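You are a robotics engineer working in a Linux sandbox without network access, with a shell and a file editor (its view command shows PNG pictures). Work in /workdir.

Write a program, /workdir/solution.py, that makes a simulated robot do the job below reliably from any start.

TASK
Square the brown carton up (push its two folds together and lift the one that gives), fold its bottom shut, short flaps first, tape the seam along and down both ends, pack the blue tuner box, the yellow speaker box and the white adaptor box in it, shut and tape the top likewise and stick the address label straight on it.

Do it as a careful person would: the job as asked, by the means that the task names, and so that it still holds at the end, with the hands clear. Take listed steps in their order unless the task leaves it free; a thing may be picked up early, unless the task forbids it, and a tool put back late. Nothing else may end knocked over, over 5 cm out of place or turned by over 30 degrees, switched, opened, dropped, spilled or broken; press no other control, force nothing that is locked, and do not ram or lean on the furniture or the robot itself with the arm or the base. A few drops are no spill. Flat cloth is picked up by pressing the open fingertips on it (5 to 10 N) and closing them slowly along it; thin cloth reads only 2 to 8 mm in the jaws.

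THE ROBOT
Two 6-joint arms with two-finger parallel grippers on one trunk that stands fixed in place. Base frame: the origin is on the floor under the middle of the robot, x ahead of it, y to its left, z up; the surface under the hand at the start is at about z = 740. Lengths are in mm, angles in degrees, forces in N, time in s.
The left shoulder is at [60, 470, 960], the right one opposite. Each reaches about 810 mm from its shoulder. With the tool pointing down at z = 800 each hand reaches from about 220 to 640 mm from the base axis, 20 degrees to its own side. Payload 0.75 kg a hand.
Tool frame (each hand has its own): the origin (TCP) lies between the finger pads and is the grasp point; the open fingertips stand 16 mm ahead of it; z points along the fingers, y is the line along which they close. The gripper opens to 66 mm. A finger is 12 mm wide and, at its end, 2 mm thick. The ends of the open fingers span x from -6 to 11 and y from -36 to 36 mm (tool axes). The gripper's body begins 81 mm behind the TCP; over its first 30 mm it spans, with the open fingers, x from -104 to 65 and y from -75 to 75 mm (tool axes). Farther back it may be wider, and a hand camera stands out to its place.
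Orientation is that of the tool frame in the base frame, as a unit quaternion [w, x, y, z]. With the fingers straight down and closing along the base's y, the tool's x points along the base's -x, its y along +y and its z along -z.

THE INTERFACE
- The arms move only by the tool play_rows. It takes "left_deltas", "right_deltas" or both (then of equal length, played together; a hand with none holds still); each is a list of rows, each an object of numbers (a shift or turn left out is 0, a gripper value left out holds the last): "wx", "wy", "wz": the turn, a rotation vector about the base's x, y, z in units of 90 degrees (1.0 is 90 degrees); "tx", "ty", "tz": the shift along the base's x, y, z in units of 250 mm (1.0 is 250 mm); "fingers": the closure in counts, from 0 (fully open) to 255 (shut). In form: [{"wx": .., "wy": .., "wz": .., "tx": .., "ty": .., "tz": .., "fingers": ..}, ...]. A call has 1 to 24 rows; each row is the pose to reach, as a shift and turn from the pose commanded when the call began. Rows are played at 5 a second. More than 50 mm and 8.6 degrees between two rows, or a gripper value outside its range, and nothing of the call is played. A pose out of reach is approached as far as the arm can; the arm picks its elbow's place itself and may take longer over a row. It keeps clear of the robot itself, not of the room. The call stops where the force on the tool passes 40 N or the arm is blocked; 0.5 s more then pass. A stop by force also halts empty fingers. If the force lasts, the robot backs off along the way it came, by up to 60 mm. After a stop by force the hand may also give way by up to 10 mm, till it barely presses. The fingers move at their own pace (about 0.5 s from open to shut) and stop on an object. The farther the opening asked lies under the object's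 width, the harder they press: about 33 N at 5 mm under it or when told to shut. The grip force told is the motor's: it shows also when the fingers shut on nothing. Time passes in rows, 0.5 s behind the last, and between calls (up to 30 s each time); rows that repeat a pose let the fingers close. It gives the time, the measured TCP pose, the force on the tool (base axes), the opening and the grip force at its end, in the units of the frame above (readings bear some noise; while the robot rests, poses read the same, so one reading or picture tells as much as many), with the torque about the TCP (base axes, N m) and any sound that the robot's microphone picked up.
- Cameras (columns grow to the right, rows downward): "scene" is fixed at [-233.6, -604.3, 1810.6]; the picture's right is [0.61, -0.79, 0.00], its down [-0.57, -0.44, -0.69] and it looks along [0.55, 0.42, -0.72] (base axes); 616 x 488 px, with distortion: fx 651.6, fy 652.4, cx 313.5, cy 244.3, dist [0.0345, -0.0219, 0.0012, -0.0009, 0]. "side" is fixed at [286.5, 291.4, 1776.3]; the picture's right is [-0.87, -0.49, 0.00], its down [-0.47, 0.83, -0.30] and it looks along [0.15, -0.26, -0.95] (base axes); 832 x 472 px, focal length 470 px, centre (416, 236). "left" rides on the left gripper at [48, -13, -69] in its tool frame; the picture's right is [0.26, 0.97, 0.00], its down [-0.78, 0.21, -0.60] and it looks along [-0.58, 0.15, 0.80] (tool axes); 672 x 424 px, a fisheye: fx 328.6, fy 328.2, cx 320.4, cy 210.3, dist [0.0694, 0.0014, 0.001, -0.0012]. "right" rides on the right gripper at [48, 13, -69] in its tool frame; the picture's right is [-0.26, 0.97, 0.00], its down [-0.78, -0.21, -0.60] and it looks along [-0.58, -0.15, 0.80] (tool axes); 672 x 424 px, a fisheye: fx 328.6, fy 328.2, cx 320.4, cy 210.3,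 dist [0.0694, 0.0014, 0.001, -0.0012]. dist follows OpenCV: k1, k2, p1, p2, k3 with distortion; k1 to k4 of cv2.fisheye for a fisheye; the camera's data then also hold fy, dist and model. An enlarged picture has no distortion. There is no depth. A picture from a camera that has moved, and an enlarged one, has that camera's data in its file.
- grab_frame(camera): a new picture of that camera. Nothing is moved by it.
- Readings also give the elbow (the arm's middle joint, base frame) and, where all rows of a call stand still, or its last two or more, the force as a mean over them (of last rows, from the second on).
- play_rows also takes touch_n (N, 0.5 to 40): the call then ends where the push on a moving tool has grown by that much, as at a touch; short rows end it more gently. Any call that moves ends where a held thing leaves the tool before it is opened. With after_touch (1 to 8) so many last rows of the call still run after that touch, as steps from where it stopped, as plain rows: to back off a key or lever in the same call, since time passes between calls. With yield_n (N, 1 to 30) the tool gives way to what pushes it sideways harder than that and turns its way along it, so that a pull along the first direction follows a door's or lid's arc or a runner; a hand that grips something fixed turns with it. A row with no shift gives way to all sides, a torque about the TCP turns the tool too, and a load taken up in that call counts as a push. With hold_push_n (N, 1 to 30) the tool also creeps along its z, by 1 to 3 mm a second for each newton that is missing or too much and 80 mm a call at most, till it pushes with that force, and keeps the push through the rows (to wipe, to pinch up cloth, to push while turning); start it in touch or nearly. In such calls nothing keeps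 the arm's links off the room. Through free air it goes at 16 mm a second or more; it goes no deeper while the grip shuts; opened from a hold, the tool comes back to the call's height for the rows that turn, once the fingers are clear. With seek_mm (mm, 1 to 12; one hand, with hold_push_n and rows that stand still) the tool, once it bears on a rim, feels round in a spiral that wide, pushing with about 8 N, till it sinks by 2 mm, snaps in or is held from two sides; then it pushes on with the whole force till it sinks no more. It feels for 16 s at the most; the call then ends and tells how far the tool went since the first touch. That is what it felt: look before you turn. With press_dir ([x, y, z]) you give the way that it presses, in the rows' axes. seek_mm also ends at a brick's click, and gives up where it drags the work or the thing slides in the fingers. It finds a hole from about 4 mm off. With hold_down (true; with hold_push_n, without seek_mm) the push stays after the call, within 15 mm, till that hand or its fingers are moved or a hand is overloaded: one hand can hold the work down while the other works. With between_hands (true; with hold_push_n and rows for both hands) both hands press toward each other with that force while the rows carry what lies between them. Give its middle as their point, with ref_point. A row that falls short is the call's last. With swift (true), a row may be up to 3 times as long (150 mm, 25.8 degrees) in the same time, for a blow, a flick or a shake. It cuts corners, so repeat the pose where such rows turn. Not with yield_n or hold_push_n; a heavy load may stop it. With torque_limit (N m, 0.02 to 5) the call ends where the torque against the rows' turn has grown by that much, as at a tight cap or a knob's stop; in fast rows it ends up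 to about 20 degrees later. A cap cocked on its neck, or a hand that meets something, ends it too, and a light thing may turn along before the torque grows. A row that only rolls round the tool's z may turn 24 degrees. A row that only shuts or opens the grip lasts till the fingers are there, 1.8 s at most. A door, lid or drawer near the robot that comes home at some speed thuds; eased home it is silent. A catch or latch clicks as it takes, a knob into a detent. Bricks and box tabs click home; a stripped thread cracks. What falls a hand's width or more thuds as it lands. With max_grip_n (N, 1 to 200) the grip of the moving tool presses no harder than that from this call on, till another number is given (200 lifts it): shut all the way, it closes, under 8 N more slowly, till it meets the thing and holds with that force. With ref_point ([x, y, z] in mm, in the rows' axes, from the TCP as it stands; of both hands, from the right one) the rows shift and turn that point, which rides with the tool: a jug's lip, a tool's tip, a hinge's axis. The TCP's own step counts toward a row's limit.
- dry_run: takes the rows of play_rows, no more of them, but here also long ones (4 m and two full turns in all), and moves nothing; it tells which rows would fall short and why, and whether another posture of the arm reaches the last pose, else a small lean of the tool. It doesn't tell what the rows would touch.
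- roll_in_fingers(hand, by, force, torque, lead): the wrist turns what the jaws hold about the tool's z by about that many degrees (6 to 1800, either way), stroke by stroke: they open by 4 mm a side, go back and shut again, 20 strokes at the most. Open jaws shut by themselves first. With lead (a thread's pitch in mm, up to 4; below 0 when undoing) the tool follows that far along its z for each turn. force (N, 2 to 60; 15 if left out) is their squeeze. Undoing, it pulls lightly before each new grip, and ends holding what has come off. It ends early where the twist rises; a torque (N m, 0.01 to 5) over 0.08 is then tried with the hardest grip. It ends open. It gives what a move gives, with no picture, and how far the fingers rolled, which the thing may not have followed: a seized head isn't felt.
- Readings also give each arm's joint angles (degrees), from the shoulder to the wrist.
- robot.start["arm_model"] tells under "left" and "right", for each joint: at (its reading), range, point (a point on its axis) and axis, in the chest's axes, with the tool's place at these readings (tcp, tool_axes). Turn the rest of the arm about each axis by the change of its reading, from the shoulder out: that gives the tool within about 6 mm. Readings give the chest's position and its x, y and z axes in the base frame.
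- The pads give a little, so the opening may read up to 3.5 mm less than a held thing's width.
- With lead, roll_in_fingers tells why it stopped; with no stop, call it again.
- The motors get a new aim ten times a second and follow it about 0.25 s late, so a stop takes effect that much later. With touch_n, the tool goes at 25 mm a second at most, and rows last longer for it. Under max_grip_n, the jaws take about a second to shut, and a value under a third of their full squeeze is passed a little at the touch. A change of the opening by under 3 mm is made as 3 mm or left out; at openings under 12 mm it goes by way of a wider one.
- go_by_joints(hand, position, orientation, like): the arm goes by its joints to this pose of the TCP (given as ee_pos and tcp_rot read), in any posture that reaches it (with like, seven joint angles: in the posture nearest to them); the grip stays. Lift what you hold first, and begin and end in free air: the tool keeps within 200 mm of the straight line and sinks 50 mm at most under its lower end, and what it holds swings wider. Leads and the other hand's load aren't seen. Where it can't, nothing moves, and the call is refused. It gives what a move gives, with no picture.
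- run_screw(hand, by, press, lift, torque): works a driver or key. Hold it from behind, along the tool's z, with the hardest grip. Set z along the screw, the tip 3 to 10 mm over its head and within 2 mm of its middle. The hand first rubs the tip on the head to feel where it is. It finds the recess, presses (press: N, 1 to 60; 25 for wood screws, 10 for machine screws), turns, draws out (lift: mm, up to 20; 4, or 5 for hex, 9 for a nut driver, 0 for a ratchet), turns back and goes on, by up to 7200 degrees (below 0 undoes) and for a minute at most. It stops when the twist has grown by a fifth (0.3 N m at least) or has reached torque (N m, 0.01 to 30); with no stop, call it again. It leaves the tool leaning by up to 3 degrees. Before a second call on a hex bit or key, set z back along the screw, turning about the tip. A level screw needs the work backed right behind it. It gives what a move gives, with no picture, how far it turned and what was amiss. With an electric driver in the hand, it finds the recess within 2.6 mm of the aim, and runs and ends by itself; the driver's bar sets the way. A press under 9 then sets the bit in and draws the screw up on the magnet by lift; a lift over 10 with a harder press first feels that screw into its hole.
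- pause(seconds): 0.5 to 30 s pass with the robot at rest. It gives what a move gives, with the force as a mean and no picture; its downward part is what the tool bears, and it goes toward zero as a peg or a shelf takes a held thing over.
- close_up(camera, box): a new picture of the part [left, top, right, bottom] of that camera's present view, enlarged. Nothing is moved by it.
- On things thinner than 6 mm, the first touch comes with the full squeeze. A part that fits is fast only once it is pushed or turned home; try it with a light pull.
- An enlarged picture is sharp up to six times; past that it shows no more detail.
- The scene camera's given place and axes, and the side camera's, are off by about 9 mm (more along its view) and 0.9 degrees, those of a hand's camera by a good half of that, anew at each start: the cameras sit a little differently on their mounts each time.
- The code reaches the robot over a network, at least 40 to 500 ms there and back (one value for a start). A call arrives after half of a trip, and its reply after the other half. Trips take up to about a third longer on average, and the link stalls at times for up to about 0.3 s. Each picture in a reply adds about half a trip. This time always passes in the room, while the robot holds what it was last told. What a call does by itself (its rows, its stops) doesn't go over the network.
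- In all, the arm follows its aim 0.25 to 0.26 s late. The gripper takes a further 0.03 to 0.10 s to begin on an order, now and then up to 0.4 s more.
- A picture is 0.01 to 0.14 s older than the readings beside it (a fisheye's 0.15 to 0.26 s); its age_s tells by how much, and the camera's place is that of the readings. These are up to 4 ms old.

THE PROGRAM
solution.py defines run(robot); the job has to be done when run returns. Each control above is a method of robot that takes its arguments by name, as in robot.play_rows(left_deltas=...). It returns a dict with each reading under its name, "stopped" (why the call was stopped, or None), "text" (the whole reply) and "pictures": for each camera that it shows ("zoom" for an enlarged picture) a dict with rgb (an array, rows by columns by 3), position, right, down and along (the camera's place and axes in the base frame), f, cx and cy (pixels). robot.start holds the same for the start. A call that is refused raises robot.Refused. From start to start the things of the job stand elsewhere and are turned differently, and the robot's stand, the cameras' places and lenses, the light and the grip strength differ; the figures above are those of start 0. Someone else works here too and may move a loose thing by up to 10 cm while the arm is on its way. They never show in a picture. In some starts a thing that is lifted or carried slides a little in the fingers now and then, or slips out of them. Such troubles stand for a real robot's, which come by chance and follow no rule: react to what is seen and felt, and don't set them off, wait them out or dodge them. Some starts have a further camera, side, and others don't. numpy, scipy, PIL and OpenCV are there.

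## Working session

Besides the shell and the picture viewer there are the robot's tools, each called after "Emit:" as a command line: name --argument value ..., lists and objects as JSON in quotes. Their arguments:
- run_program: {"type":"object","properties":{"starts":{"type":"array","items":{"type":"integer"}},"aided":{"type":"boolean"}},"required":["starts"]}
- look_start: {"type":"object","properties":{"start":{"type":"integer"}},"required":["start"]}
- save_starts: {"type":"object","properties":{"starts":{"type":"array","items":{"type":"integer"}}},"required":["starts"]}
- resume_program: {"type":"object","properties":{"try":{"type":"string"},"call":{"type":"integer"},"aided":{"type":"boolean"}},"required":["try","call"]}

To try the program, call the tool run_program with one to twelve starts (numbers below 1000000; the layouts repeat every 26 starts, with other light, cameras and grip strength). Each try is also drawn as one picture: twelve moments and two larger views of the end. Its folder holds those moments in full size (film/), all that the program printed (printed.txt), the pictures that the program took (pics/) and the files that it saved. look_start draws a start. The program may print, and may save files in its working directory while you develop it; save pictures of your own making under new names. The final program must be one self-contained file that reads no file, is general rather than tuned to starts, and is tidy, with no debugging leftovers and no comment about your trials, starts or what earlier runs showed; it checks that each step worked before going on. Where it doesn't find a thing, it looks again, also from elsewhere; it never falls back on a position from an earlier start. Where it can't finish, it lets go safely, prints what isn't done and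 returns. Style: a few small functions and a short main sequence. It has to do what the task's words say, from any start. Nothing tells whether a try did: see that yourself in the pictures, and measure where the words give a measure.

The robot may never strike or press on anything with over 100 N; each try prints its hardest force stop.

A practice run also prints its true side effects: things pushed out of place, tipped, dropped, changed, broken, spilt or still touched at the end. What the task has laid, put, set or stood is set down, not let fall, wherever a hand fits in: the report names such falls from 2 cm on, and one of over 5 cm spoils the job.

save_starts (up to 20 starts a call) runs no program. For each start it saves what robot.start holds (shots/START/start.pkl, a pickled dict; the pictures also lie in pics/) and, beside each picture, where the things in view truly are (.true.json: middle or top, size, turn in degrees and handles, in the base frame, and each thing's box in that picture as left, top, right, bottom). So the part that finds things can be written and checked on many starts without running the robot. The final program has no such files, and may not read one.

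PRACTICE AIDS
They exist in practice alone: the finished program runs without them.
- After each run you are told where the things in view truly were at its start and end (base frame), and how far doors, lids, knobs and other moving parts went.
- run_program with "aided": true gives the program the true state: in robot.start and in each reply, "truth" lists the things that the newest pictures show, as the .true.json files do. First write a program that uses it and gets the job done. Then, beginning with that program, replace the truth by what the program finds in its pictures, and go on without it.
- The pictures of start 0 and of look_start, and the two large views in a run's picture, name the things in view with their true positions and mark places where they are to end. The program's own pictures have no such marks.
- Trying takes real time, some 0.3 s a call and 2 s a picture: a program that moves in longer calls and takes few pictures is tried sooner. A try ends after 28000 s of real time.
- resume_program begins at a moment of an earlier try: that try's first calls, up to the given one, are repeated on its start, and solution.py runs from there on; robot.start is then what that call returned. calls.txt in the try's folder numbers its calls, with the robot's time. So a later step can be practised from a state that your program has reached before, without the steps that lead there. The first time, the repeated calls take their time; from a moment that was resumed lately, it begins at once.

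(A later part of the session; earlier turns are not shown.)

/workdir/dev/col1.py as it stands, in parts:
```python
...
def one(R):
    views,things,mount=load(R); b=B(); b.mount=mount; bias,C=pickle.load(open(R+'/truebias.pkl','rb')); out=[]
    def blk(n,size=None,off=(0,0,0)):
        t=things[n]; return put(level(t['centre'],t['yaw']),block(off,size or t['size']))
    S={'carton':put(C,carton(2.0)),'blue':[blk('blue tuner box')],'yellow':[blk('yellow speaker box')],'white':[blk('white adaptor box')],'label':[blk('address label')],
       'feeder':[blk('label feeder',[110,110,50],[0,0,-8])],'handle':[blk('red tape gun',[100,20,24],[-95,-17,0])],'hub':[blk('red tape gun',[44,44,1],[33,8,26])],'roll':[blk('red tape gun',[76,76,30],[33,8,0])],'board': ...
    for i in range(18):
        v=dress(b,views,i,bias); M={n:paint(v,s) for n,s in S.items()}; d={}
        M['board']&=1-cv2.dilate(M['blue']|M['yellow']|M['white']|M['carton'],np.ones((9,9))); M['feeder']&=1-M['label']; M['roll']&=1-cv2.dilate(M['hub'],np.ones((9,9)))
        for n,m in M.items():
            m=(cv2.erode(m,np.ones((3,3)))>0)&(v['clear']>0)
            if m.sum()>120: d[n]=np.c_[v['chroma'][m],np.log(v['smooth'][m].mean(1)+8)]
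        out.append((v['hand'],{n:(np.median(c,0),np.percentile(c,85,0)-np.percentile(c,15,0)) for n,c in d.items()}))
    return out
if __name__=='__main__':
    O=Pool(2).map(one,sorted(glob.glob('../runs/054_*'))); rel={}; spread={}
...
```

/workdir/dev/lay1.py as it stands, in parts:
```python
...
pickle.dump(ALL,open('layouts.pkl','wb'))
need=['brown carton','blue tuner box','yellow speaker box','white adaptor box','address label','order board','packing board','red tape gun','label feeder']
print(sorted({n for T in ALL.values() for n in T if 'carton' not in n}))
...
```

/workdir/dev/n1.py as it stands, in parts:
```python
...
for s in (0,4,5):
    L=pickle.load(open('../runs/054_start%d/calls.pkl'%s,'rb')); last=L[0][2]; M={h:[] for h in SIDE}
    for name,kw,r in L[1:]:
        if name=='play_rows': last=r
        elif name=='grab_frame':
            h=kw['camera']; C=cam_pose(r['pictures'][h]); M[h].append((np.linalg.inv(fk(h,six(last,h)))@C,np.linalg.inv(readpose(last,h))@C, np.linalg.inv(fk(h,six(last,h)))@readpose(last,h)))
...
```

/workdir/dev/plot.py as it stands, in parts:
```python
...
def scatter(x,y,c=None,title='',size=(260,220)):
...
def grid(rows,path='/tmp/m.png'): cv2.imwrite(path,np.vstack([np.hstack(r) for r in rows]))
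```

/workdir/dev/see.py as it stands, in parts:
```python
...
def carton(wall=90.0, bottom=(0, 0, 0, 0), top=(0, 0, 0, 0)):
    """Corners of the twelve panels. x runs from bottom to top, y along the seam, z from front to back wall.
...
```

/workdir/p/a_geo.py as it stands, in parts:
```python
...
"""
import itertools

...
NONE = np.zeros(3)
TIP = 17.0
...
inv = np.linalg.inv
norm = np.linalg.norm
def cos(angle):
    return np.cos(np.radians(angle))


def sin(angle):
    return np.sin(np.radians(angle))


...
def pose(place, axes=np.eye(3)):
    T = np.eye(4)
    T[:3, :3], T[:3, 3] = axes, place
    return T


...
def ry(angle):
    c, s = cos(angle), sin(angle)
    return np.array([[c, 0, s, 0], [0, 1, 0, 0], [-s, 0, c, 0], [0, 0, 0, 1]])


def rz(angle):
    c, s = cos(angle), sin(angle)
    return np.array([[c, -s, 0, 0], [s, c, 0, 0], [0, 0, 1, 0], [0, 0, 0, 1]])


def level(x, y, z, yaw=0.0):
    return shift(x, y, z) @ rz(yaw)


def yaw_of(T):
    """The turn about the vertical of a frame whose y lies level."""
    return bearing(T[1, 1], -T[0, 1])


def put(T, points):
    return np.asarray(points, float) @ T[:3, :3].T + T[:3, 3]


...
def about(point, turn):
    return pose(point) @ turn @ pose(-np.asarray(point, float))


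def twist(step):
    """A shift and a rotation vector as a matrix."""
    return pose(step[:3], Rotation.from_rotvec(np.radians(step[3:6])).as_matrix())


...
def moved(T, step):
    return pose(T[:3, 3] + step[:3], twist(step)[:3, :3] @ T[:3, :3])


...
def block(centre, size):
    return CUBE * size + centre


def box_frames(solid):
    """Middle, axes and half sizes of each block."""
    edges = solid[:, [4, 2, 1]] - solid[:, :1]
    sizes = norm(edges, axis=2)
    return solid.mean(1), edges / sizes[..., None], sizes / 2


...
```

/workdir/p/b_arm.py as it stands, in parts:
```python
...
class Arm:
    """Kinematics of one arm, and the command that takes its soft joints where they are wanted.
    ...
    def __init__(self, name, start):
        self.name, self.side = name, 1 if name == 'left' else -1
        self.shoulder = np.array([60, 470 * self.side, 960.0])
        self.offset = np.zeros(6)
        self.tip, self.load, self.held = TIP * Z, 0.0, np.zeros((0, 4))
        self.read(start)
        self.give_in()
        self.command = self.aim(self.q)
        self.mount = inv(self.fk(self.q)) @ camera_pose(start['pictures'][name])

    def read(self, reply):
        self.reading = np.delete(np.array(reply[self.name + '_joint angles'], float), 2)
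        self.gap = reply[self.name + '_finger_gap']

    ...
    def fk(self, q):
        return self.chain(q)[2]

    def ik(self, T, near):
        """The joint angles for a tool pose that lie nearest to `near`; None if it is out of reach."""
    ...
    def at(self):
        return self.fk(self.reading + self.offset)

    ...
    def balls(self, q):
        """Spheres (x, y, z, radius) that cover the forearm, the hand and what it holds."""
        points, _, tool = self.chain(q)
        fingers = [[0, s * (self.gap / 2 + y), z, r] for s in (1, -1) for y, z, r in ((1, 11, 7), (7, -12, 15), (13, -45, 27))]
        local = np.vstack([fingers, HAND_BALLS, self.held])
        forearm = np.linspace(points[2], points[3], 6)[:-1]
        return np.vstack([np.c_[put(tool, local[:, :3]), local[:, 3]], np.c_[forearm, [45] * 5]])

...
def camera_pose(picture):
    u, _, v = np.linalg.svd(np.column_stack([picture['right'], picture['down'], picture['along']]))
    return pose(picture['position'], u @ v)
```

```bash
cd /workdir/p && python3 - <<'E'
s=open('a_geo.py').read()
i=s.index('def box_frames')
s=s[:i]+'''def planes(solid):
    """Outward normals and offsets of the blocks' faces."""
    a, b, c = (solid[:, corners] for corners in ([0, 4, 0, 2, 0, 1], [1, 5, 1, 3, 2, 3], [2, 6, 4, 6, 4, 5]))
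    normals = np.cross(b - a, c - a)
    normals *= np.sign((normals * (a - solid.mean(1, keepdims=True))).sum(2, keepdims=True)) / norm(normals, axis=2, keepdims=True)
    return normals, (normals * a).sum(2, keepdims=True)


def distance(points, solid):
    """How far at least each point is from the nearest block."""
    normals, offsets = planes(solid)
    return (normals @ points.T - offsets).max(1).min(0)


def first_hit(rays, solid):
    """How far, in its own length, each ray from the origin gets before it meets a block."""
    normals, offsets = planes(solid)
    rate = normals @ rays.T + 1e-12
    reach = offsets / rate
    enter, leave = np.where(rate < 0, reach, 0).max(1), np.where(rate > 0, reach, np.inf).min(1)
    return np.where(enter < leave, enter, np.inf).min(0)
'''
open('a_geo.py','w').write(s)
E
cat > c_see.py <<'E'
from b_arm import *


# ---------------------------------------------------------------- seeing

EDGES = np.array([(i, i | bit) for i in range(8) for bit in (1, 2, 4) if not i & bit])

# A colour is a range of tones (log red/green, log green/blue, log brightness) from lit to shaded, and a tolerance.
BROWN = (0.20, 0.31, 5.0), (0.33, 0.55, 4.0), (0.11, 0.17, 1.2)
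BLUE = (-0.35, -0.38, 4.6), (-0.65, -0.65, 4.0), (0.2, 0.16, 0.8)
YELLOW = (0.16, 0.85, 5.0), (0.25, 1.4, 4.3), (0.14, 0.35, 1.0)
WHITE = (0, 0.03, 5.5), (0.02, 0.05, 4.7), (0.11, 0.11, 0.45)
PAPER = (0, 0.03, 5.6), (0, 0.03, 5.2), (0.11, 0.12, 0.4)
RED = (0.95, 0.11, 4.5), (1.2, 0.15, 3.8), (0.35, 0.25, 1.2)
TAPE = (0.36, 0.68, 4.9), (0.5, 0.9, 4.0), (0.14, 0.2, 1.0)
GREEN = (-0.30, 0.13, 4.8), (-0.42, 0.2, 4.2), (0.16, 0.12, 1.0)


def sample(image, pixels):
    flat = pixels.astype(np.float32).reshape(-1, 2)
    padded = np.pad(flat, ((0, 1000 - len(flat) % 1000), (0, 0))).reshape(-1, 1000, 2)
    values = cv2.remap(image, padded, None, cv2.INTER_LINEAR)
    return values.reshape(-1, *image.shape[2:])[:len(flat)].reshape(pixels.shape[:-1] + image.shape[2:])


class View:
    """A hand camera's picture, with the joint readings that it was taken at."""

    def __init__(self, picture, arm, other):
        self.arm, self.lens = arm, {key: picture[key] for key in ('f', 'fy', 'cx', 'cy', 'dist')}
        self.reading = arm.ik(camera_pose(picture) @ inv(arm.given_mount), arm.reading)
        if self.reading is None:
            self.reading = arm.reading
        self.rgb = cv2.GaussianBlur(picture['rgb'].astype(np.float32), (0, 0), 0.7)
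        self.others = other.balls(other.reading + other.offset)
        self.settle()

    def settle(self):
        """Works out where the camera truly was, and masks what the robot hides."""
        self.frame = self.arm.fk(self.reading + self.arm.offset) @ self.arm.mount
        self.clear = np.pad(np.ones(np.subtract(self.rgb.shape[:2], 4), np.float32), 2) * self.arm.past_fingers
        for centre, radius in zip(self.local(self.others[:, :3]), self.others[:, 3]):
            if centre[2] > 0:
                cv2.circle(self.clear, self.project(centre).astype(int).tolist(), int(1.3 * radius * self.lens['f'] / norm(centre)), 0, -1)

    def local(self, points):
        return put(inv(self.frame), points)

    def project(self, points):
        """Pixels of points in the camera's own frame."""
        k, lens = self.lens['dist'], self.lens
        radius = np.hypot(points[..., 0], points[..., 1]) + 1e-9
        angle = np.arctan2(radius, points[..., 2])
        square = np.minimum(angle, 1.5) ** 2
        scale = angle * (1 + square * (k[0] + square * (k[1] + square * (k[2] + square * k[3])))) / radius
        return points[..., :2] * scale[..., None] * [lens['f'], lens['fy']] + [lens['cx'], lens['cy']]

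    def tones(self):
        log = np.log(self.rgb + 8)
        return np.stack([log[..., 0] - log[..., 1], log[..., 1] - log[..., 2], log.mean(2)], 2) - self.arm.cast

    def like(self, *colours):
        """For each pixel, from 0 to 1, how well it matches one of these colours."""
        tones, best = self.tones(), 0
        for lit, shaded, tolerance in colours:
            off, span = (tones - lit) / tolerance, np.subtract(shaded, lit) / tolerance
            off -= np.clip(off @ span / (span @ span), 0, 1)[..., None] * span
            best = np.maximum(best, np.exp(-(off ** 2).sum(2)))
        return best.astype(np.float32)


def on_edges(solid, spots):
    corners = solid.reshape(-1, 3)
    first, second, share = spots
    return corners[first] + (corners[second] - corners[first]) * share[:, None]


def outline(view, solid, spacing):
    """Spots on the outline of a solid in the camera's frame, with their pixels and outward normals."""
    corners = solid.reshape(-1, 3)
    ends = (EDGES + 8 * np.arange(len(solid))[:, None, None]).reshape(-1, 2)
    counts = np.round(norm(corners[ends[:, 0]] - corners[ends[:, 1]], axis=1) / spacing).astype(int)
    spots = (*np.repeat(ends, counts, 0).T, np.concatenate([(np.arange(n) + 0.5) / max(n, 1) for n in counts]))
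    points = on_edges(solid, spots)
    aside = np.cross(points, corners[spots[1]] - corners[spots[0]])
    aside *= norm(points, axis=1, keepdims=True) / (norm(aside, axis=1, keepdims=True) + 1e-9) / view.lens['f']
    hit = np.array([np.isfinite(first_hit(points + pixels * aside, solid)) for pixels in (-2, -0.3, 0.3, 2)])
    keep = (hit[0] == hit[1]) & (hit[2] == hit[3]) & (hit[1] != hit[2])
    points, aside = points[keep], (aside * np.where(hit[1], 1, -1)[:, None])[keep]
    pixels = view.project(points)
    normals = view.project(points + aside) - pixels
    return tuple(part[keep] for part in spots), pixels, normals / norm(normals, axis=1, keepdims=True)


def find_edges(view, like, solid, reach, spacing):
    """Where the picture has an edge of the right colour within `reach` pixels of the outline."""
    spots, pixels, normals = outline(view, solid, spacing)
    steps = np.arange(-reach - 3, reach + 3.01, 0.5)
    lines = pixels[:, None] + normals[:, None] * steps[:, None]
    alike, clear, rgb = sample(like, lines), sample(view.clear, lines), sample(view.rgb, lines)
    strength = (norm(rgb[:, 8:-4] - rgb[:, 4:-8], axis=2) * np.clip(alike[:, :-12] - alike[:, 12:], 0, 1)
                * clear[:, :-12] * clear[:, 12:])
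    best = strength.argmax(1)
    good = np.nonzero((strength.max(1) > 5) & (best > 0) & (best < strength.shape[1] - 1))[0]
    before, peak, after = (strength[good, best[good] + i] for i in (-1, 0, 1))
    offsets = steps[6 + best[good]] + 0.25 * (before - after) / (before - 2 * peak + after - 1e-9)
    visible = (sample(view.clear, pixels) > 0.99).sum()
    return tuple(part[good] for part in spots), pixels[good] + normals[good] * offsets[:, None], normals[good], visible


def misses(view, solid, edges):
    spots, pixels, normals, _ = edges
    return ((view.project(on_edges(solid, spots)) - pixels) * normals).sum(1)


def adjust(views, model, edges, x, sigma, scale):
    """Least squares on the edges found, with little weight on those that miss by more than `scale` pixels."""
    def cost(x):
        off = np.concatenate([misses(*each) for each in zip(views, model(x), edges)]) / scale
        return np.r_[0.5 * np.sign(off) * np.sqrt(np.log1p(off ** 2)), x / sigma]
    return least_squares(cost, x, x_scale=sigma, max_nfev=12).x


def fit(views, likes, model, sigma, reaches, x=None, spacing=8.0):
    """Varies x by about sigma till the solids of model(x), one for each view, lie on the edges seen.
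    Gives x and the share of the visible outline that was found."""
    sigma = np.array(sigma, float)
    x = np.zeros(len(sigma)) if x is None else x
    for reach in reaches:
        edges = [find_edges(*each, reach, spacing) for each in zip(views, likes, model(x))]
        x = adjust(views, model, edges, x, sigma, max(0.7, reach / 5))
    found = sum((np.abs(misses(*each)) < 2).sum() for each in zip(views, model(x), edges))
    return x, found / max(sum(each[3] for each in edges), 25)


def contrast(view, like, solid, shifts, cell):
    """For each shift of the solid, how much of its outline parts this colour from another, and how much is in view."""
    spots, _, normals = outline(view, solid, max(cell, 1.5) * 1.5)
    points = on_edges(solid, spots)
    pixels = view.project(points + shifts[:, None])
    across = normals * (1 + 0.7 * cell * view.lens['f'] / norm(points, axis=1, keepdims=True))
    clear = sample(view.clear, pixels - across) * sample(view.clear, pixels + across)
    return np.array([((sample(like, pixels - across) - sample(like, pixels + across)) * clear).sum(1), clear.sum(1), clear.sum(1) * 0 + len(points)])


def search(views, likes, solid, frame, span, turns, cell):
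    """The level shift and turn of a frame at which the solid stands out best."""
    steps = np.arange(-int(span / cell), int(span / cell) + 1) * cell
    shifts = np.array([(x, y, 0) for x in steps for y in steps])
    best = -np.inf, frame
    for turn in turns:
        turned = about(frame[:3, 3], rz(turn)) @ frame
        parted, clear, whole = sum(contrast(view, like, view.local(put(turned, solid)), shifts @ view.frame[:3, :3], cell)
                                   for view, like in zip(views, likes))
        score = parted / (clear + 0.2 * whole + 1)
        if score.max() > best[0]:
            best = score.max(), pose(shifts[score.argmax()]) @ turned
    return best[1]
E
cat > d_things.py <<'E'
from c_see import *


# ---------------------------------------------------------------- the things of the job

TABLE, BOARD = 740.0, 748.0
LENGTH, WIDTH, HALF, FLAP, CARD = 240.0, 170.0, 50.7, 86.5, 4.0
FRONT, LEFT, BACK, RIGHT = range(4)
TOP = HALF + CARD / 2
LYING = ry(-90)
LOOSE = np.zeros(0)


def panel(side, wall=90.0, angle=0.0):
    """The frame of an upper flap: on the middle of its crease, x out along the flap, z off its inner face.
    The carton's frame lies in its middle, with y along the seam and z up; `wall` is the angle at its left fold."""
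    slant = np.array([sin(wall), -cos(wall), 0])
    way, middle = [(Y, -slant * WIDTH), (slant, Y * LENGTH), (-Y, slant * WIDTH), (-slant, -Y * LENGTH)][side]
    inward = np.cross(way, Z)
    crease = middle / 2 - inward * CARD / 2 + Z * (HALF - CARD * (side % 2))
    return pose(crease, np.column_stack([Z, -way, inward])) @ ry(-angle)


def carton_shape(angles):
    """Walls and flaps, from the wall angle, the four upper flaps' angles and the lower flaps' common one."""
    wall, lower, blocks = angles[0], angles[5], []
    for side, upper in enumerate(angles[1:5]):
        width, half = (LENGTH, WIDTH)[side % 2], HALF - CARD * (side % 2)
        flap = block([FLAP / 2, 0, 0], [FLAP, width - 6, CARD])
        blocks += [put(panel(side, wall), block([-half, 0, 0], [2 * half, width, CARD])),
                   put(panel(side, wall, upper), flap), put(panel(side, wall, lower), flap) * [1, 1, -1]]
    return np.array(blocks)


def disc(centre, radius, height, parts=8):
    side = 2 * radius * np.tan(np.pi / 2 / parts)
    return [put(pose(centre) @ rz(180 * i / parts), block(NONE, [1.99 * radius, side, height])) for i in range(parts)]


class Thing:
    """Something of known shape and colour, and where it is thought to be."""

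    def __init__(self, name, colours, shape, frame, angles=LOOSE):
        self.name, self.colours, self.shape, self.frame, self.angles = name, colours, shape, frame, np.array(angles, float)

    def blocks(self, angles=None):
        return self.shape(self.angles if angles is None else angles) if callable(self.shape) else np.array(self.shape)

    def solid(self):
        return put(self.frame, self.blocks())

    def place(self):
        return self.frame[:3, 3]


def locate(thing, views, span=24, turns=(0,), cell=8, give=()):
    """Looks for a thing within `span` and these turns of where it is thought to be, its angles within `give`.
    Gives its frame, its angles and the share of its outline that was found."""
    likes = [view.like(*thing.colours) for view in views]
    start = search(views, likes, thing.blocks(), thing.frame, span, turns, cell)

    def state(x):
        return moved(start, np.r_[x[:3], 0, 0, x[3]]), thing.angles + x[4:]

    def model(x):
        frame, angles = state(x)
        solid = put(frame, thing.blocks(angles))
        return [view.local(solid) for view in views]
    sigma = np.r_[10, 10, 1.0, 5, np.maximum(give, 1e-3)]
    x, found = fit(views, likes, model, sigma, (20, 14, 9, 5, 3) if len(give) else (9, 5, 3), spacing=8 if len(give) else 4)
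    return (*state(x), found)


# ---------------------------------------------------------------- calibration

SURVEY = np.array([[19, -32, 123, 27, 80, -6], [94, -26, 145, -70, 57, -26], [74, -7, 128, -27, 32, 87],
                   [45, 7, 95, 16, 66, 8], [1, 42, 77, 73, 98, 67], [-1, 3, 143, 85, 66, -20]], float)
FINGER = np.array([[x, y, z] for xs, ys, z in (((-13.3, 14.6), (36.9, 49.2), -15), ((-2.4, 8), (34, 35.9), 16.9))
                   for x in xs for y in ys])


def find_mount(arm, views):
    """Where the camera truly sits, from the fingers: they are what stays dark in all its pictures."""
    view = copy.copy(views[0])
    view.rgb = np.max([each.rgb for each in views], 0)
    light = view.rgb.mean(2)
    bright, dark = np.median(light[:100]), np.percentile(light[150:], 15)
    like = np.clip(3 * ((bright + dark) / 2 - light) / (bright - dark) + 0.5, 0, 1).astype(np.float32)
    view.clear = np.ones_like(like)
    fingers = put(inv(arm.mount), [FINGER, FINGER * [1, -1, 1]])
    shifts = np.array(list(itertools.product(np.arange(-16.0, 17, 2), repeat=3)))
    rough = shifts[contrast(view, like, fingers, shifts, 1.2)[0].argmax()]
    x, _ = fit([view], [like], lambda x: [put(twist(x), fingers)], [4, 4, 7, 0.35, 0.35, 0.35], (10, 6, 3, 3), np.r_[rough, NONE], 1.5)
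    arm.mount = arm.mount @ inv(twist(x))
    arm.past_fingers = cv2.erode((like < 0.5).astype(np.float32), np.ones((7, 7)))


def find_cast(arm, views, carton):
    """How this camera tints the carton's brown."""
    spots = put(carton.frame, [(7, y, z) for y in range(-150, 151, 10) for z in range(-100, 101, 10)])
    tones = [sample(view.tones(), pixels)[sample(view.clear, pixels) > 0.99]
             for view in views for pixels in [view.project(view.local(spots))]]
    arm.cast = arm.cast + np.median(np.concatenate(tones), 0) - BROWN[0]


def own_edges(view, like, carton):
    """The flat carton's edges in one view, however far off its camera's place still is."""
    frame = search([view], [like], carton.blocks(), carton.frame, 70, range(-8, 9, 4), 10)
    solid = view.local(put(frame, carton.blocks()))
    x, _ = fit([view], [like], lambda x: [put(twist(x), solid)], [30, 30, 30, 4, 4, 4], (18, 12, 7, 4))
    return find_edges(view, like, put(twist(x), solid), 3, 8)


def calibrate(arms, views, carton):
    """Finds the joints' offsets, the cameras' mounts and the flat carton's place that make all views agree.
    Gives the share of the carton's outline that they then show."""
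    for arm in arms:
        find_mount(arm, [view for view in views if view.arm is arm])
    for view in views:
        view.settle()
    carton.frame = search(views, [view.like(BROWN) for view in views], carton.blocks(), carton.frame, 225, range(-32, 33, 8), 25)
    for arm in arms:
        find_cast(arm, [view for view in views if view.arm is arm], carton)
    likes, flat = [view.like(BROWN) for view in views], carton.blocks()

    def state(x):
        return ({arm: (arm.offset + part[:6], about(TIP * Z, twist(part[6:])) @ arm.mount) for arm, part in zip(arms, (x[:12], x[12:24]))},
                moved(carton.frame, np.r_[x[24:26], 0, 0, 0, x[26]]))

    def model(x):
        hands, frame = state(x)
        return [put(inv(view.arm.fk(view.reading + hands[view.arm][0]) @ hands[view.arm][1]) @ frame, flat) for view in views]
    sigma = np.r_[[1.5, 1.5, 1.5, 3, 3, 3, 0.7, 0.7, 0.7, 0.4, 0.4, 0.4] * 2, 30, 30, 5]
    x, edges = np.zeros(len(sigma)), [own_edges(view, like, carton) for view, like in zip(views, likes)]
    for scale in (40, 8):
        x = adjust(views, model, edges, x, sigma, scale)
    x, found = fit(views, likes, model, sigma, (6, 3), x)
    hands, carton.frame = state(x)
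    for arm, (offset, arm.mount) in hands.items():
        arm.q, arm.offset = arm.q + offset - arm.offset, offset
    return found
E
python3 - <<'E'
s=open('a_geo.py').read().replace('import itertools','import copy\nimport itertools'); open('a_geo.py','w').write(s)
s=open('b_arm.py').read().replace("        self.mount = inv(self.fk(self.q)) @ camera_pose(start['pictures'][name])\n","        self.mount = self.given_mount = inv(self.fk(self.q)) @ camera_pose(start['pictures'][name])\n        self.cast, self.past_fingers = NONE, np.float32(1)\n"); open('b_arm.py','w').write(s)
E
mkdir -p ../t && cat > ../t/h54.py <<'E'
"""views of data run 054 for the new library"""
import sys, pickle, glob, time, os
sys.path.insert(0,'/workdir/p')
from d_things import *
from multiprocessing import Pool
cv2.setNumThreads(1); np.set_printoptions(precision=1,suppress=True,linewidth=200)
RUNS=sorted(glob.glob('/workdir/runs/054_*'),key=lambda r:int(r.split('start')[1]))
def load(R):
    L=pickle.load(open(R+'/calls.pkl','rb')); st=L[0][2]; arms=[Arm(n,st) for n in ('left','right')]; views=[]; truth={t['name']:t for t in st['truth']}
    for i,(name,kw,r) in enumerate(L[1:],1):
        if name=='play_rows': [a.read(r) for a in arms]
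        if name=='grab_frame':
            h=kw['camera']; p=dict(r['pictures'][h],rgb=cv2.imread('%s/pics/%03d_%s.png'%(R,i,h))[...,::-1]); k=h=='right'
            views.append(View(p,arms[k],arms[1-k])); truth.update({t['name']:t for t in r['truth']})
    return arms,views,truth
def flat(): return Thing('carton',[BROWN],carton_shape,level(450,-20,747)@LYING,[2,0,0,0,0,0])
def one(R):
    arms,views,truth=load(R); c=flat(); t=time.time(); f=calibrate(arms,views[:12],c); T=truth['brown carton']
    p=put(c.frame,[-5,85,0]); old=pickle.load(open(R+'/truebias.pkl','rb'))[0]
    pickle.dump([(a.offset,a.mount,a.cast,a.past_fingers) for a in arms],open(R+'/new.pkl','wb'))
    return '%s t%.0f f%.2f dC %s dyaw %.1f '%(R[-7:],time.time()-t,f,p[:2]-T['centre'][:2],yaw_of(c.frame)-90-T['yaw'])+' '.join('%s %s c%s'%(a.offset-old[a.name][:6],(a.mount-a.given_mount)[:3,3].round(),(a.cast*100).round().astype(int)) for a in arms)
def ready(R):
    arms,views,truth=load(R)
    for a,v in zip(arms,pickle.load(open(R+'/new.pkl','rb'))): a.offset,a.mount,a.cast,a.past_fingers=v
    for v in views: v.settle()
    return arms,views,truth
if __name__=='__main__':
    for s in Pool(2).imap(one,RUNS): print(s)
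E
cd ../t && OMP_NUM_THREADS=1 python3 h54.py
```

```text
[ WARN:0@0.204] global loadsave.cpp:275 findDecoder imread_('/workdir/runs/054_start0/pics/008_left.png'): can't open/read file: check file path/integrity
[ WARN:0@0.204] global loadsave.cpp:275 findDecoder imread_('/workdir/runs/054_start2/pics/008_left.png'): can't open/read file: check file path/integrity
multiprocessing.pool.RemoteTraceback: 
"""
Traceback (most recent call last):
  File "/workdir/t/h54.py", line 18, in one
    arms,views,truth=load(R); c=flat(); t=time.time(); f=calibrate(arms,views[:12],c); T=truth['brown carton']
                     ~~~~^^^
  File "/workdir/t/h54.py", line 13, in load
    h=kw['camera']; p=dict(r['pictures'][h],rgb=cv2.imread('%s/pics/%03d_%s.png'%(R,i,h))[...,::-1]); k=h=='right'
                                                ~~~~~~~~~~~~~~~~~~~~~~~~~~~~~~~~~~~~~~~~~^^^^^^^^^^
TypeError: 'NoneType' object is not subscriptable
"""

The above exception was the direct cause of the following exception:

Traceback (most recent call last):
  File "/workdir/t/h54.py", line 28, in <module>
    for s in Pool(2).imap(one,RUNS): print(s)
             ~~~~~~~~~~~~^^^^^^^^^^
TypeError: 'NoneType' object is not subscriptable
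```

```bash
cd /workdir/t && python3 - <<'E'
s=open('h54.py').read()
s=s.replace("cv2.imread('%s/pics/%03d_%s.png'%(R,i,h))","cv2.imread(files[len(views)])").replace("    for i,(name","    files=[f for f in sorted(glob.glob(R+'/pics/*.png')) if '/000_' not in f]\n    for i,(name")
open('h54.py','w').write(s)
E
OMP_NUM_THREADS=1 python3 h54.py
```

```text
_start0 t2 f0.90 dC [ 3.7 -3.8] dyaw -0.6 [-0.3 -0.8  0.5 -0.1 -0.2 -0.6] [-4. -6.  6.] c[  6   4 -15] [-0.6  0.4 -0.2  0.   0.2 -0.5] [ 1. -5.  6.] c[  4   3 -11]
_start2 t2 f0.86 dC [3.6 7.2] dyaw 0.1 [-0.7 -0.6  0.2 -0.1 -0.2 -0.4] [ 2. -5. -2.] c[  4  -1 -12] [ 0.2  0.3 -0.   0.1 -0.1 -0.4] [-0. -1.  6.] c[  2   0 -15]
_start4 t2 f0.91 dC [2.7 0.2] dyaw -0.6 [-0.2  0.5  0.2 -0.1  0.1 -0.5] [ 13.  -6. -11.] c[-4  0  0] [-0.1  0.1  0.  -0.1  0.1  0.4] [-0. -4. -4.] c[ 3  3 -9]
_start5 t2 f0.91 dC [8.4 9.1] dyaw 0.7 [-1.1  0.2 -0.4 -0.1  0.  -0.3] [-2.  2.  0.] c[ -7  -6 -12] [-0.2  1.  -0.1 -0.   0.3 -1.4] [  6.   0. -12.] c[-1 -4 -8]
_start9 t2 f0.88 dC [ 5.3 -0.9] dyaw 0.1 [-0.5  0.5 -0.2 -0.1  0.  -1. ] [1. 1. 4.] c[ 0  2 -8] [-0.5 -1.2  0.6 -0.  -0.5 -0.6] [  5.   1. -10.] c[-1  0  9]
start10 t3 f0.87 dC [2.1 2.9] dyaw 0.4 [-0.4  0.2 -0.3 -0.1  0.1 -0.4] [-4. -2.  6.] c[ -2  -1 -14] [-0.1  0.6 -0.4  0.1  0.1 -0.6] [-1.  4. -3.] c[ 1 -2 -5]
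start13 t2 f0.93 dC [ 4.1 -2.9] dyaw -0.3 [-0.2  0.3 -0.4 -0.1  0.   0.3] [ 6. -1. -2.] c[-6 -6  0] [-0.4 -0.  -0.1  0.  -0.1 -0.6] [  4.   2. -12.] c[-4 -5 -2]
start14 t2 f0.94 dC [ 1.3 -3.4] dyaw -0.4 [-0.  -0.2  0.1  0.  -0.  -0.6] [ 3. -4. -0.] c[-4 -3 -5] [-0.3 -1.4  0.3 -0.  -0.3 -0.1] [ 4.  2. -5.] c[2 0 1]
start17 t2 f0.91 dC [ 0.2 -4.8] dyaw -0.1 [ 0.2 -0.8  0.3 -0.  -0.2  0.1] [-2.  0.  3.] c[ -2   2 -19] [-0.3  0.1 -0.  -0.1 -0.1  0.1] [-4.  7.  6.] c[  1   4 -17]
start18 t2 f0.86 dC [7.4 0.1] dyaw -0.5 [-0.8 -1.   1.1 -0.  -0.7 -1.2] [-5.  5.  1.] c[  3   2 -20] [-0.6  0.9 -0.2 -0.1  0.  -0.7] [-3.  2. -1.] c[  1   2 -15]
start19 t2 f0.92 dC [3.7 1.6] dyaw -0.6 [-0.2  0.   0.1  0.  -0.  -0.3] [ 4. -4.  1.] c[  0  -2 -17] [-0.  -0.2  0.3  0.  -0.1  1. ] [ 1. -3. -3.] c[0 1 2]
start21 t3 f0.90 dC [ 3.4 -9. ] dyaw -1.2 [ 0.  -0.1 -0.2 -0.1  0.  -0.9] [-7. -1.  1.] c[-1  2 -9] [-0.7  0.2 -0.1  0.1  0.2  0.1] [ 1.  3. -2.] c[ 0  3 -7]
```

```bash
cd /workdir && python3 dev/mont.py 054_start9 033 034 037 038 040 041 -c 2 -s 1
```

```text
/workdir/runs/054_start9 4 (1344, 848)
```

View /tmp/m.png

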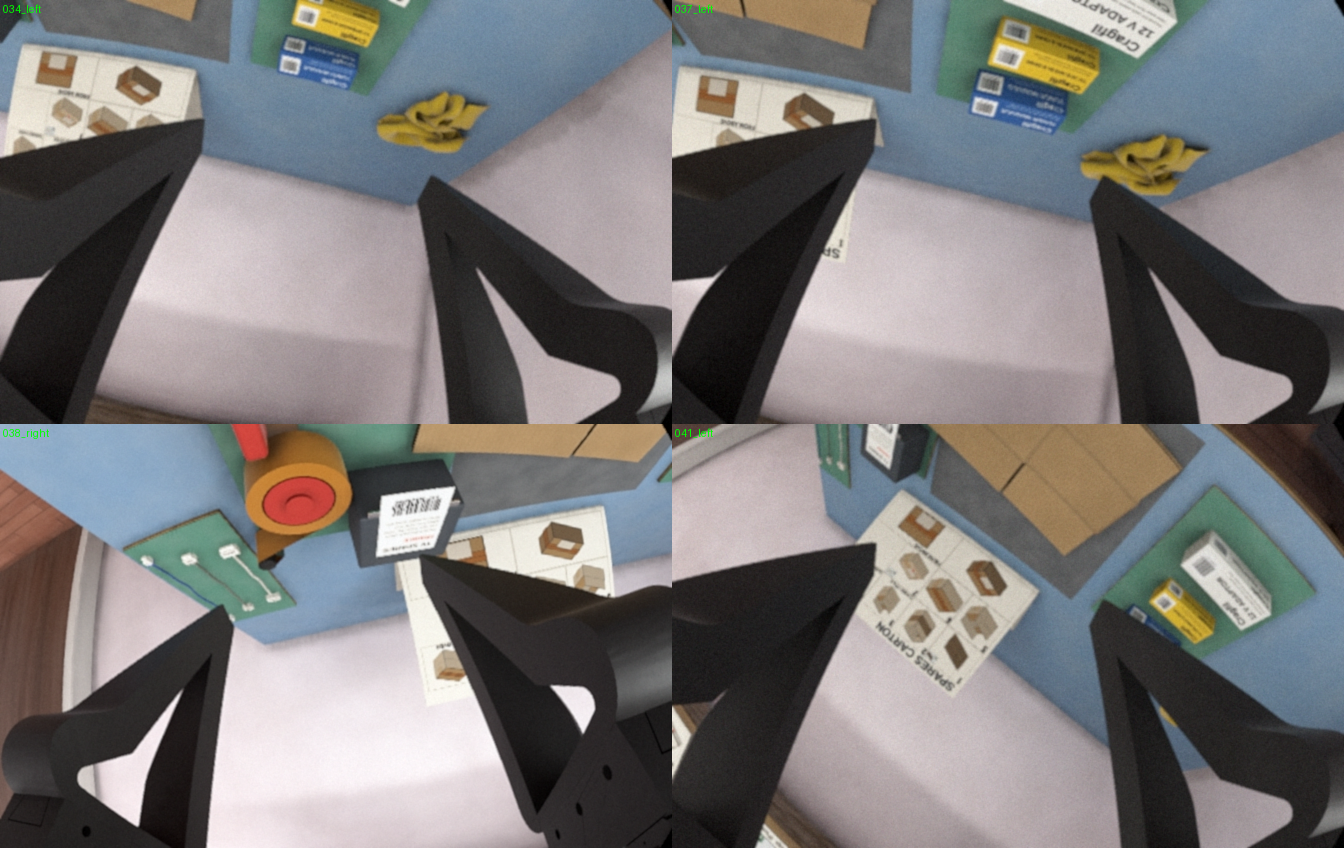

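```bash
cd /workdir/t && cat > col.py <<'E'
from h54 import *
np.set_printoptions(precision=2)
out={}
def grab(name,v,tones,P):
    px=v.project(v.local(P)); ok=sample(v.clear,px)>.99
    out.setdefault(name,[]).append(sample(tones,px)[ok])
rng=np.random.default_rng(0)
for R in RUNS:
    arms,views,T=ready(R)
    for v in views:
        tones=v.tones().astype(np.float32)
        for n,t in T.items():
            if 'size' not in t or len(t['size'])<3 or 'carton' in n: continue
            F=level(*t['centre'],t['yaw']); s=np.array(t['size'])
            if 'gun' in n:
                grab('handle',v,tones,put(F,rng.uniform([-140,-22,17],[-50,-12,17],(60,3))))
                a=rng.uniform(0,360,60); grab('roll',v,tones,put(F,np.c_[33+46*cos(a),8+46*sin(a),a*0+24])); grab('rollside',v,tones,put(F,np.c_[33+45*cos(a),8+45*sin(a),a*0-0])); continue
            u=rng.uniform(-.5,.5,(100,3))*np.maximum(s-14,0); u[:,2]=s[2]/2; grab(n,v,tones,put(F,u))
            if 'box' in n: u[:,2]=-s[2]/2+8; grab(n+' low',v,tones,put(F,u))
        grab('table',v,tones,rng.uniform([700,150,740],[800,250,740],(50,3)))
        c=T['brown carton']; grab('carton',v,tones,put(level(*c['centre'],c['yaw']+90),rng.uniform([-120,-270,8],[120,100,8],(100,3))))
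for n,a in out.items():
    a=np.concatenate(a); print('%-24s'%n,len(a),*np.percentile(a,[10,30,50,70,90],0).T)
pickle.dump(out,open('/tmp/col.pkl','wb'))
sys.path.insert(0,'../dev'); from plot import *
rows=[[],[],[],[]]
for k,n in enumerate(['blue tuner box','blue tuner box low','table','order board','yellow speaker box','yellow speaker box low','white adaptor box','white adaptor box low','address label','handle','roll','rollside']):
    a=np.concatenate(out[n]); a=a[rng.permutation(len(a))[:2500]]; a=np.vstack([a,[[-1,-1,3],[1.4,1.8,5.8]]])
    rows[2*(k//6)].append(scatter(a[:,0],a[:,1],title=n[:14])); rows[2*(k//6)+1].append(scatter(a[:,1],a[:,2],title='gb/lum'))
grid(rows)
E
OMP_NUM_THREADS=1 python3 col.py
```

```text
blue tuner box           6533 [-0.41 -0.31 -0.23 -0.14 -0.  ] [-0.44 -0.36 -0.29 -0.19 -0.02] [4.67 4.82 4.94 5.1  5.33]
blue tuner box low       7282 [-0.44 -0.38 -0.32 -0.18 -0.01] [-0.45 -0.42 -0.35 -0.21  0.02] [4.22 4.44 4.63 4.81 5.04]
yellow speaker box       7449 [0.02 0.13 0.17 0.18 0.19] [0.05 0.61 0.92 1.   1.08] [4.77 4.92 5.   5.08 5.34]
yellow speaker box low   7815 [0.02 0.15 0.17 0.18 0.2 ] [0.04 0.73 0.96 1.01 1.08] [4.44 4.65 4.84 5.02 5.32]
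white adaptor box        8440 [0.   0.01 0.01 0.02 0.03] [0.   0.02 0.03 0.03 0.05] [5.17 5.34 5.44 5.51 5.59]
white adaptor box low    9403 [-0.01  0.    0.01  0.02  0.03] [0.02 0.03 0.04 0.06 0.07] [4.88 5.06 5.2  5.35 5.55]
address label            8763 [-0.01  0.    0.01  0.02  0.04] [-0.01  0.    0.01  0.02  0.04] [5.25 5.45 5.51 5.58 5.66]
order board              8809 [-0.35 -0.32 -0.27  0.    0.08] [-0.18  0.05  0.11  0.13  0.46] [4.44 4.67 4.79 4.94 5.35]
packing board            8212 [-0.34 -0.31 -0.17 -0.01  0.39] [-0.04  0.09  0.12  0.13  0.4 ] [4.02 4.47 4.75 4.92 5.09]
handle                   3282 [0.02 0.33 0.71 0.94 1.  ] [-0.12 -0.07  0.02  0.09  0.11] [4.65 4.77 4.88 5.04 5.24]
roll                     3782 [0.12 0.37 0.39 0.41 0.55] [0.1  0.36 0.65 0.73 0.8 ] [4.64 4.77 4.84 4.92 5.09]
rollside                 3883 [0.29 0.37 0.4  0.45 1.02] [0.09 0.23 0.64 0.74 0.81] [4.17 4.45 4.59 4.72 4.89]
label feeder             8751 [-0.04 -0.02  0.    0.01  0.03] [-0.06 -0.03  0.    0.02  0.03] [4.56 4.81 5.42 5.52 5.64]
table                    8359 [-0.19 -0.17 -0.14  0.02  0.06] [-0.16 -0.14 -0.12  0.04  0.13] [4.77 5.   5.07 5.16 5.47]
carton                   12707 [0.19 0.2  0.2  0.2  0.21] [0.3  0.31 0.31 0.32 0.32] [4.84 4.96 5.   5.03 5.08]
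white lead plug          1769 [-0.03  0.    0.02  0.12  0.69] [0.02 0.03 0.04 0.07 0.24] [4.8  5.02 5.3  5.46 5.55]
grey lead plug           1000 [-0.21 -0.09 -0.01  0.01  0.03] [0.01 0.03 0.04 0.05 0.06] [4.64 4.97 5.21 5.39 5.58]
```

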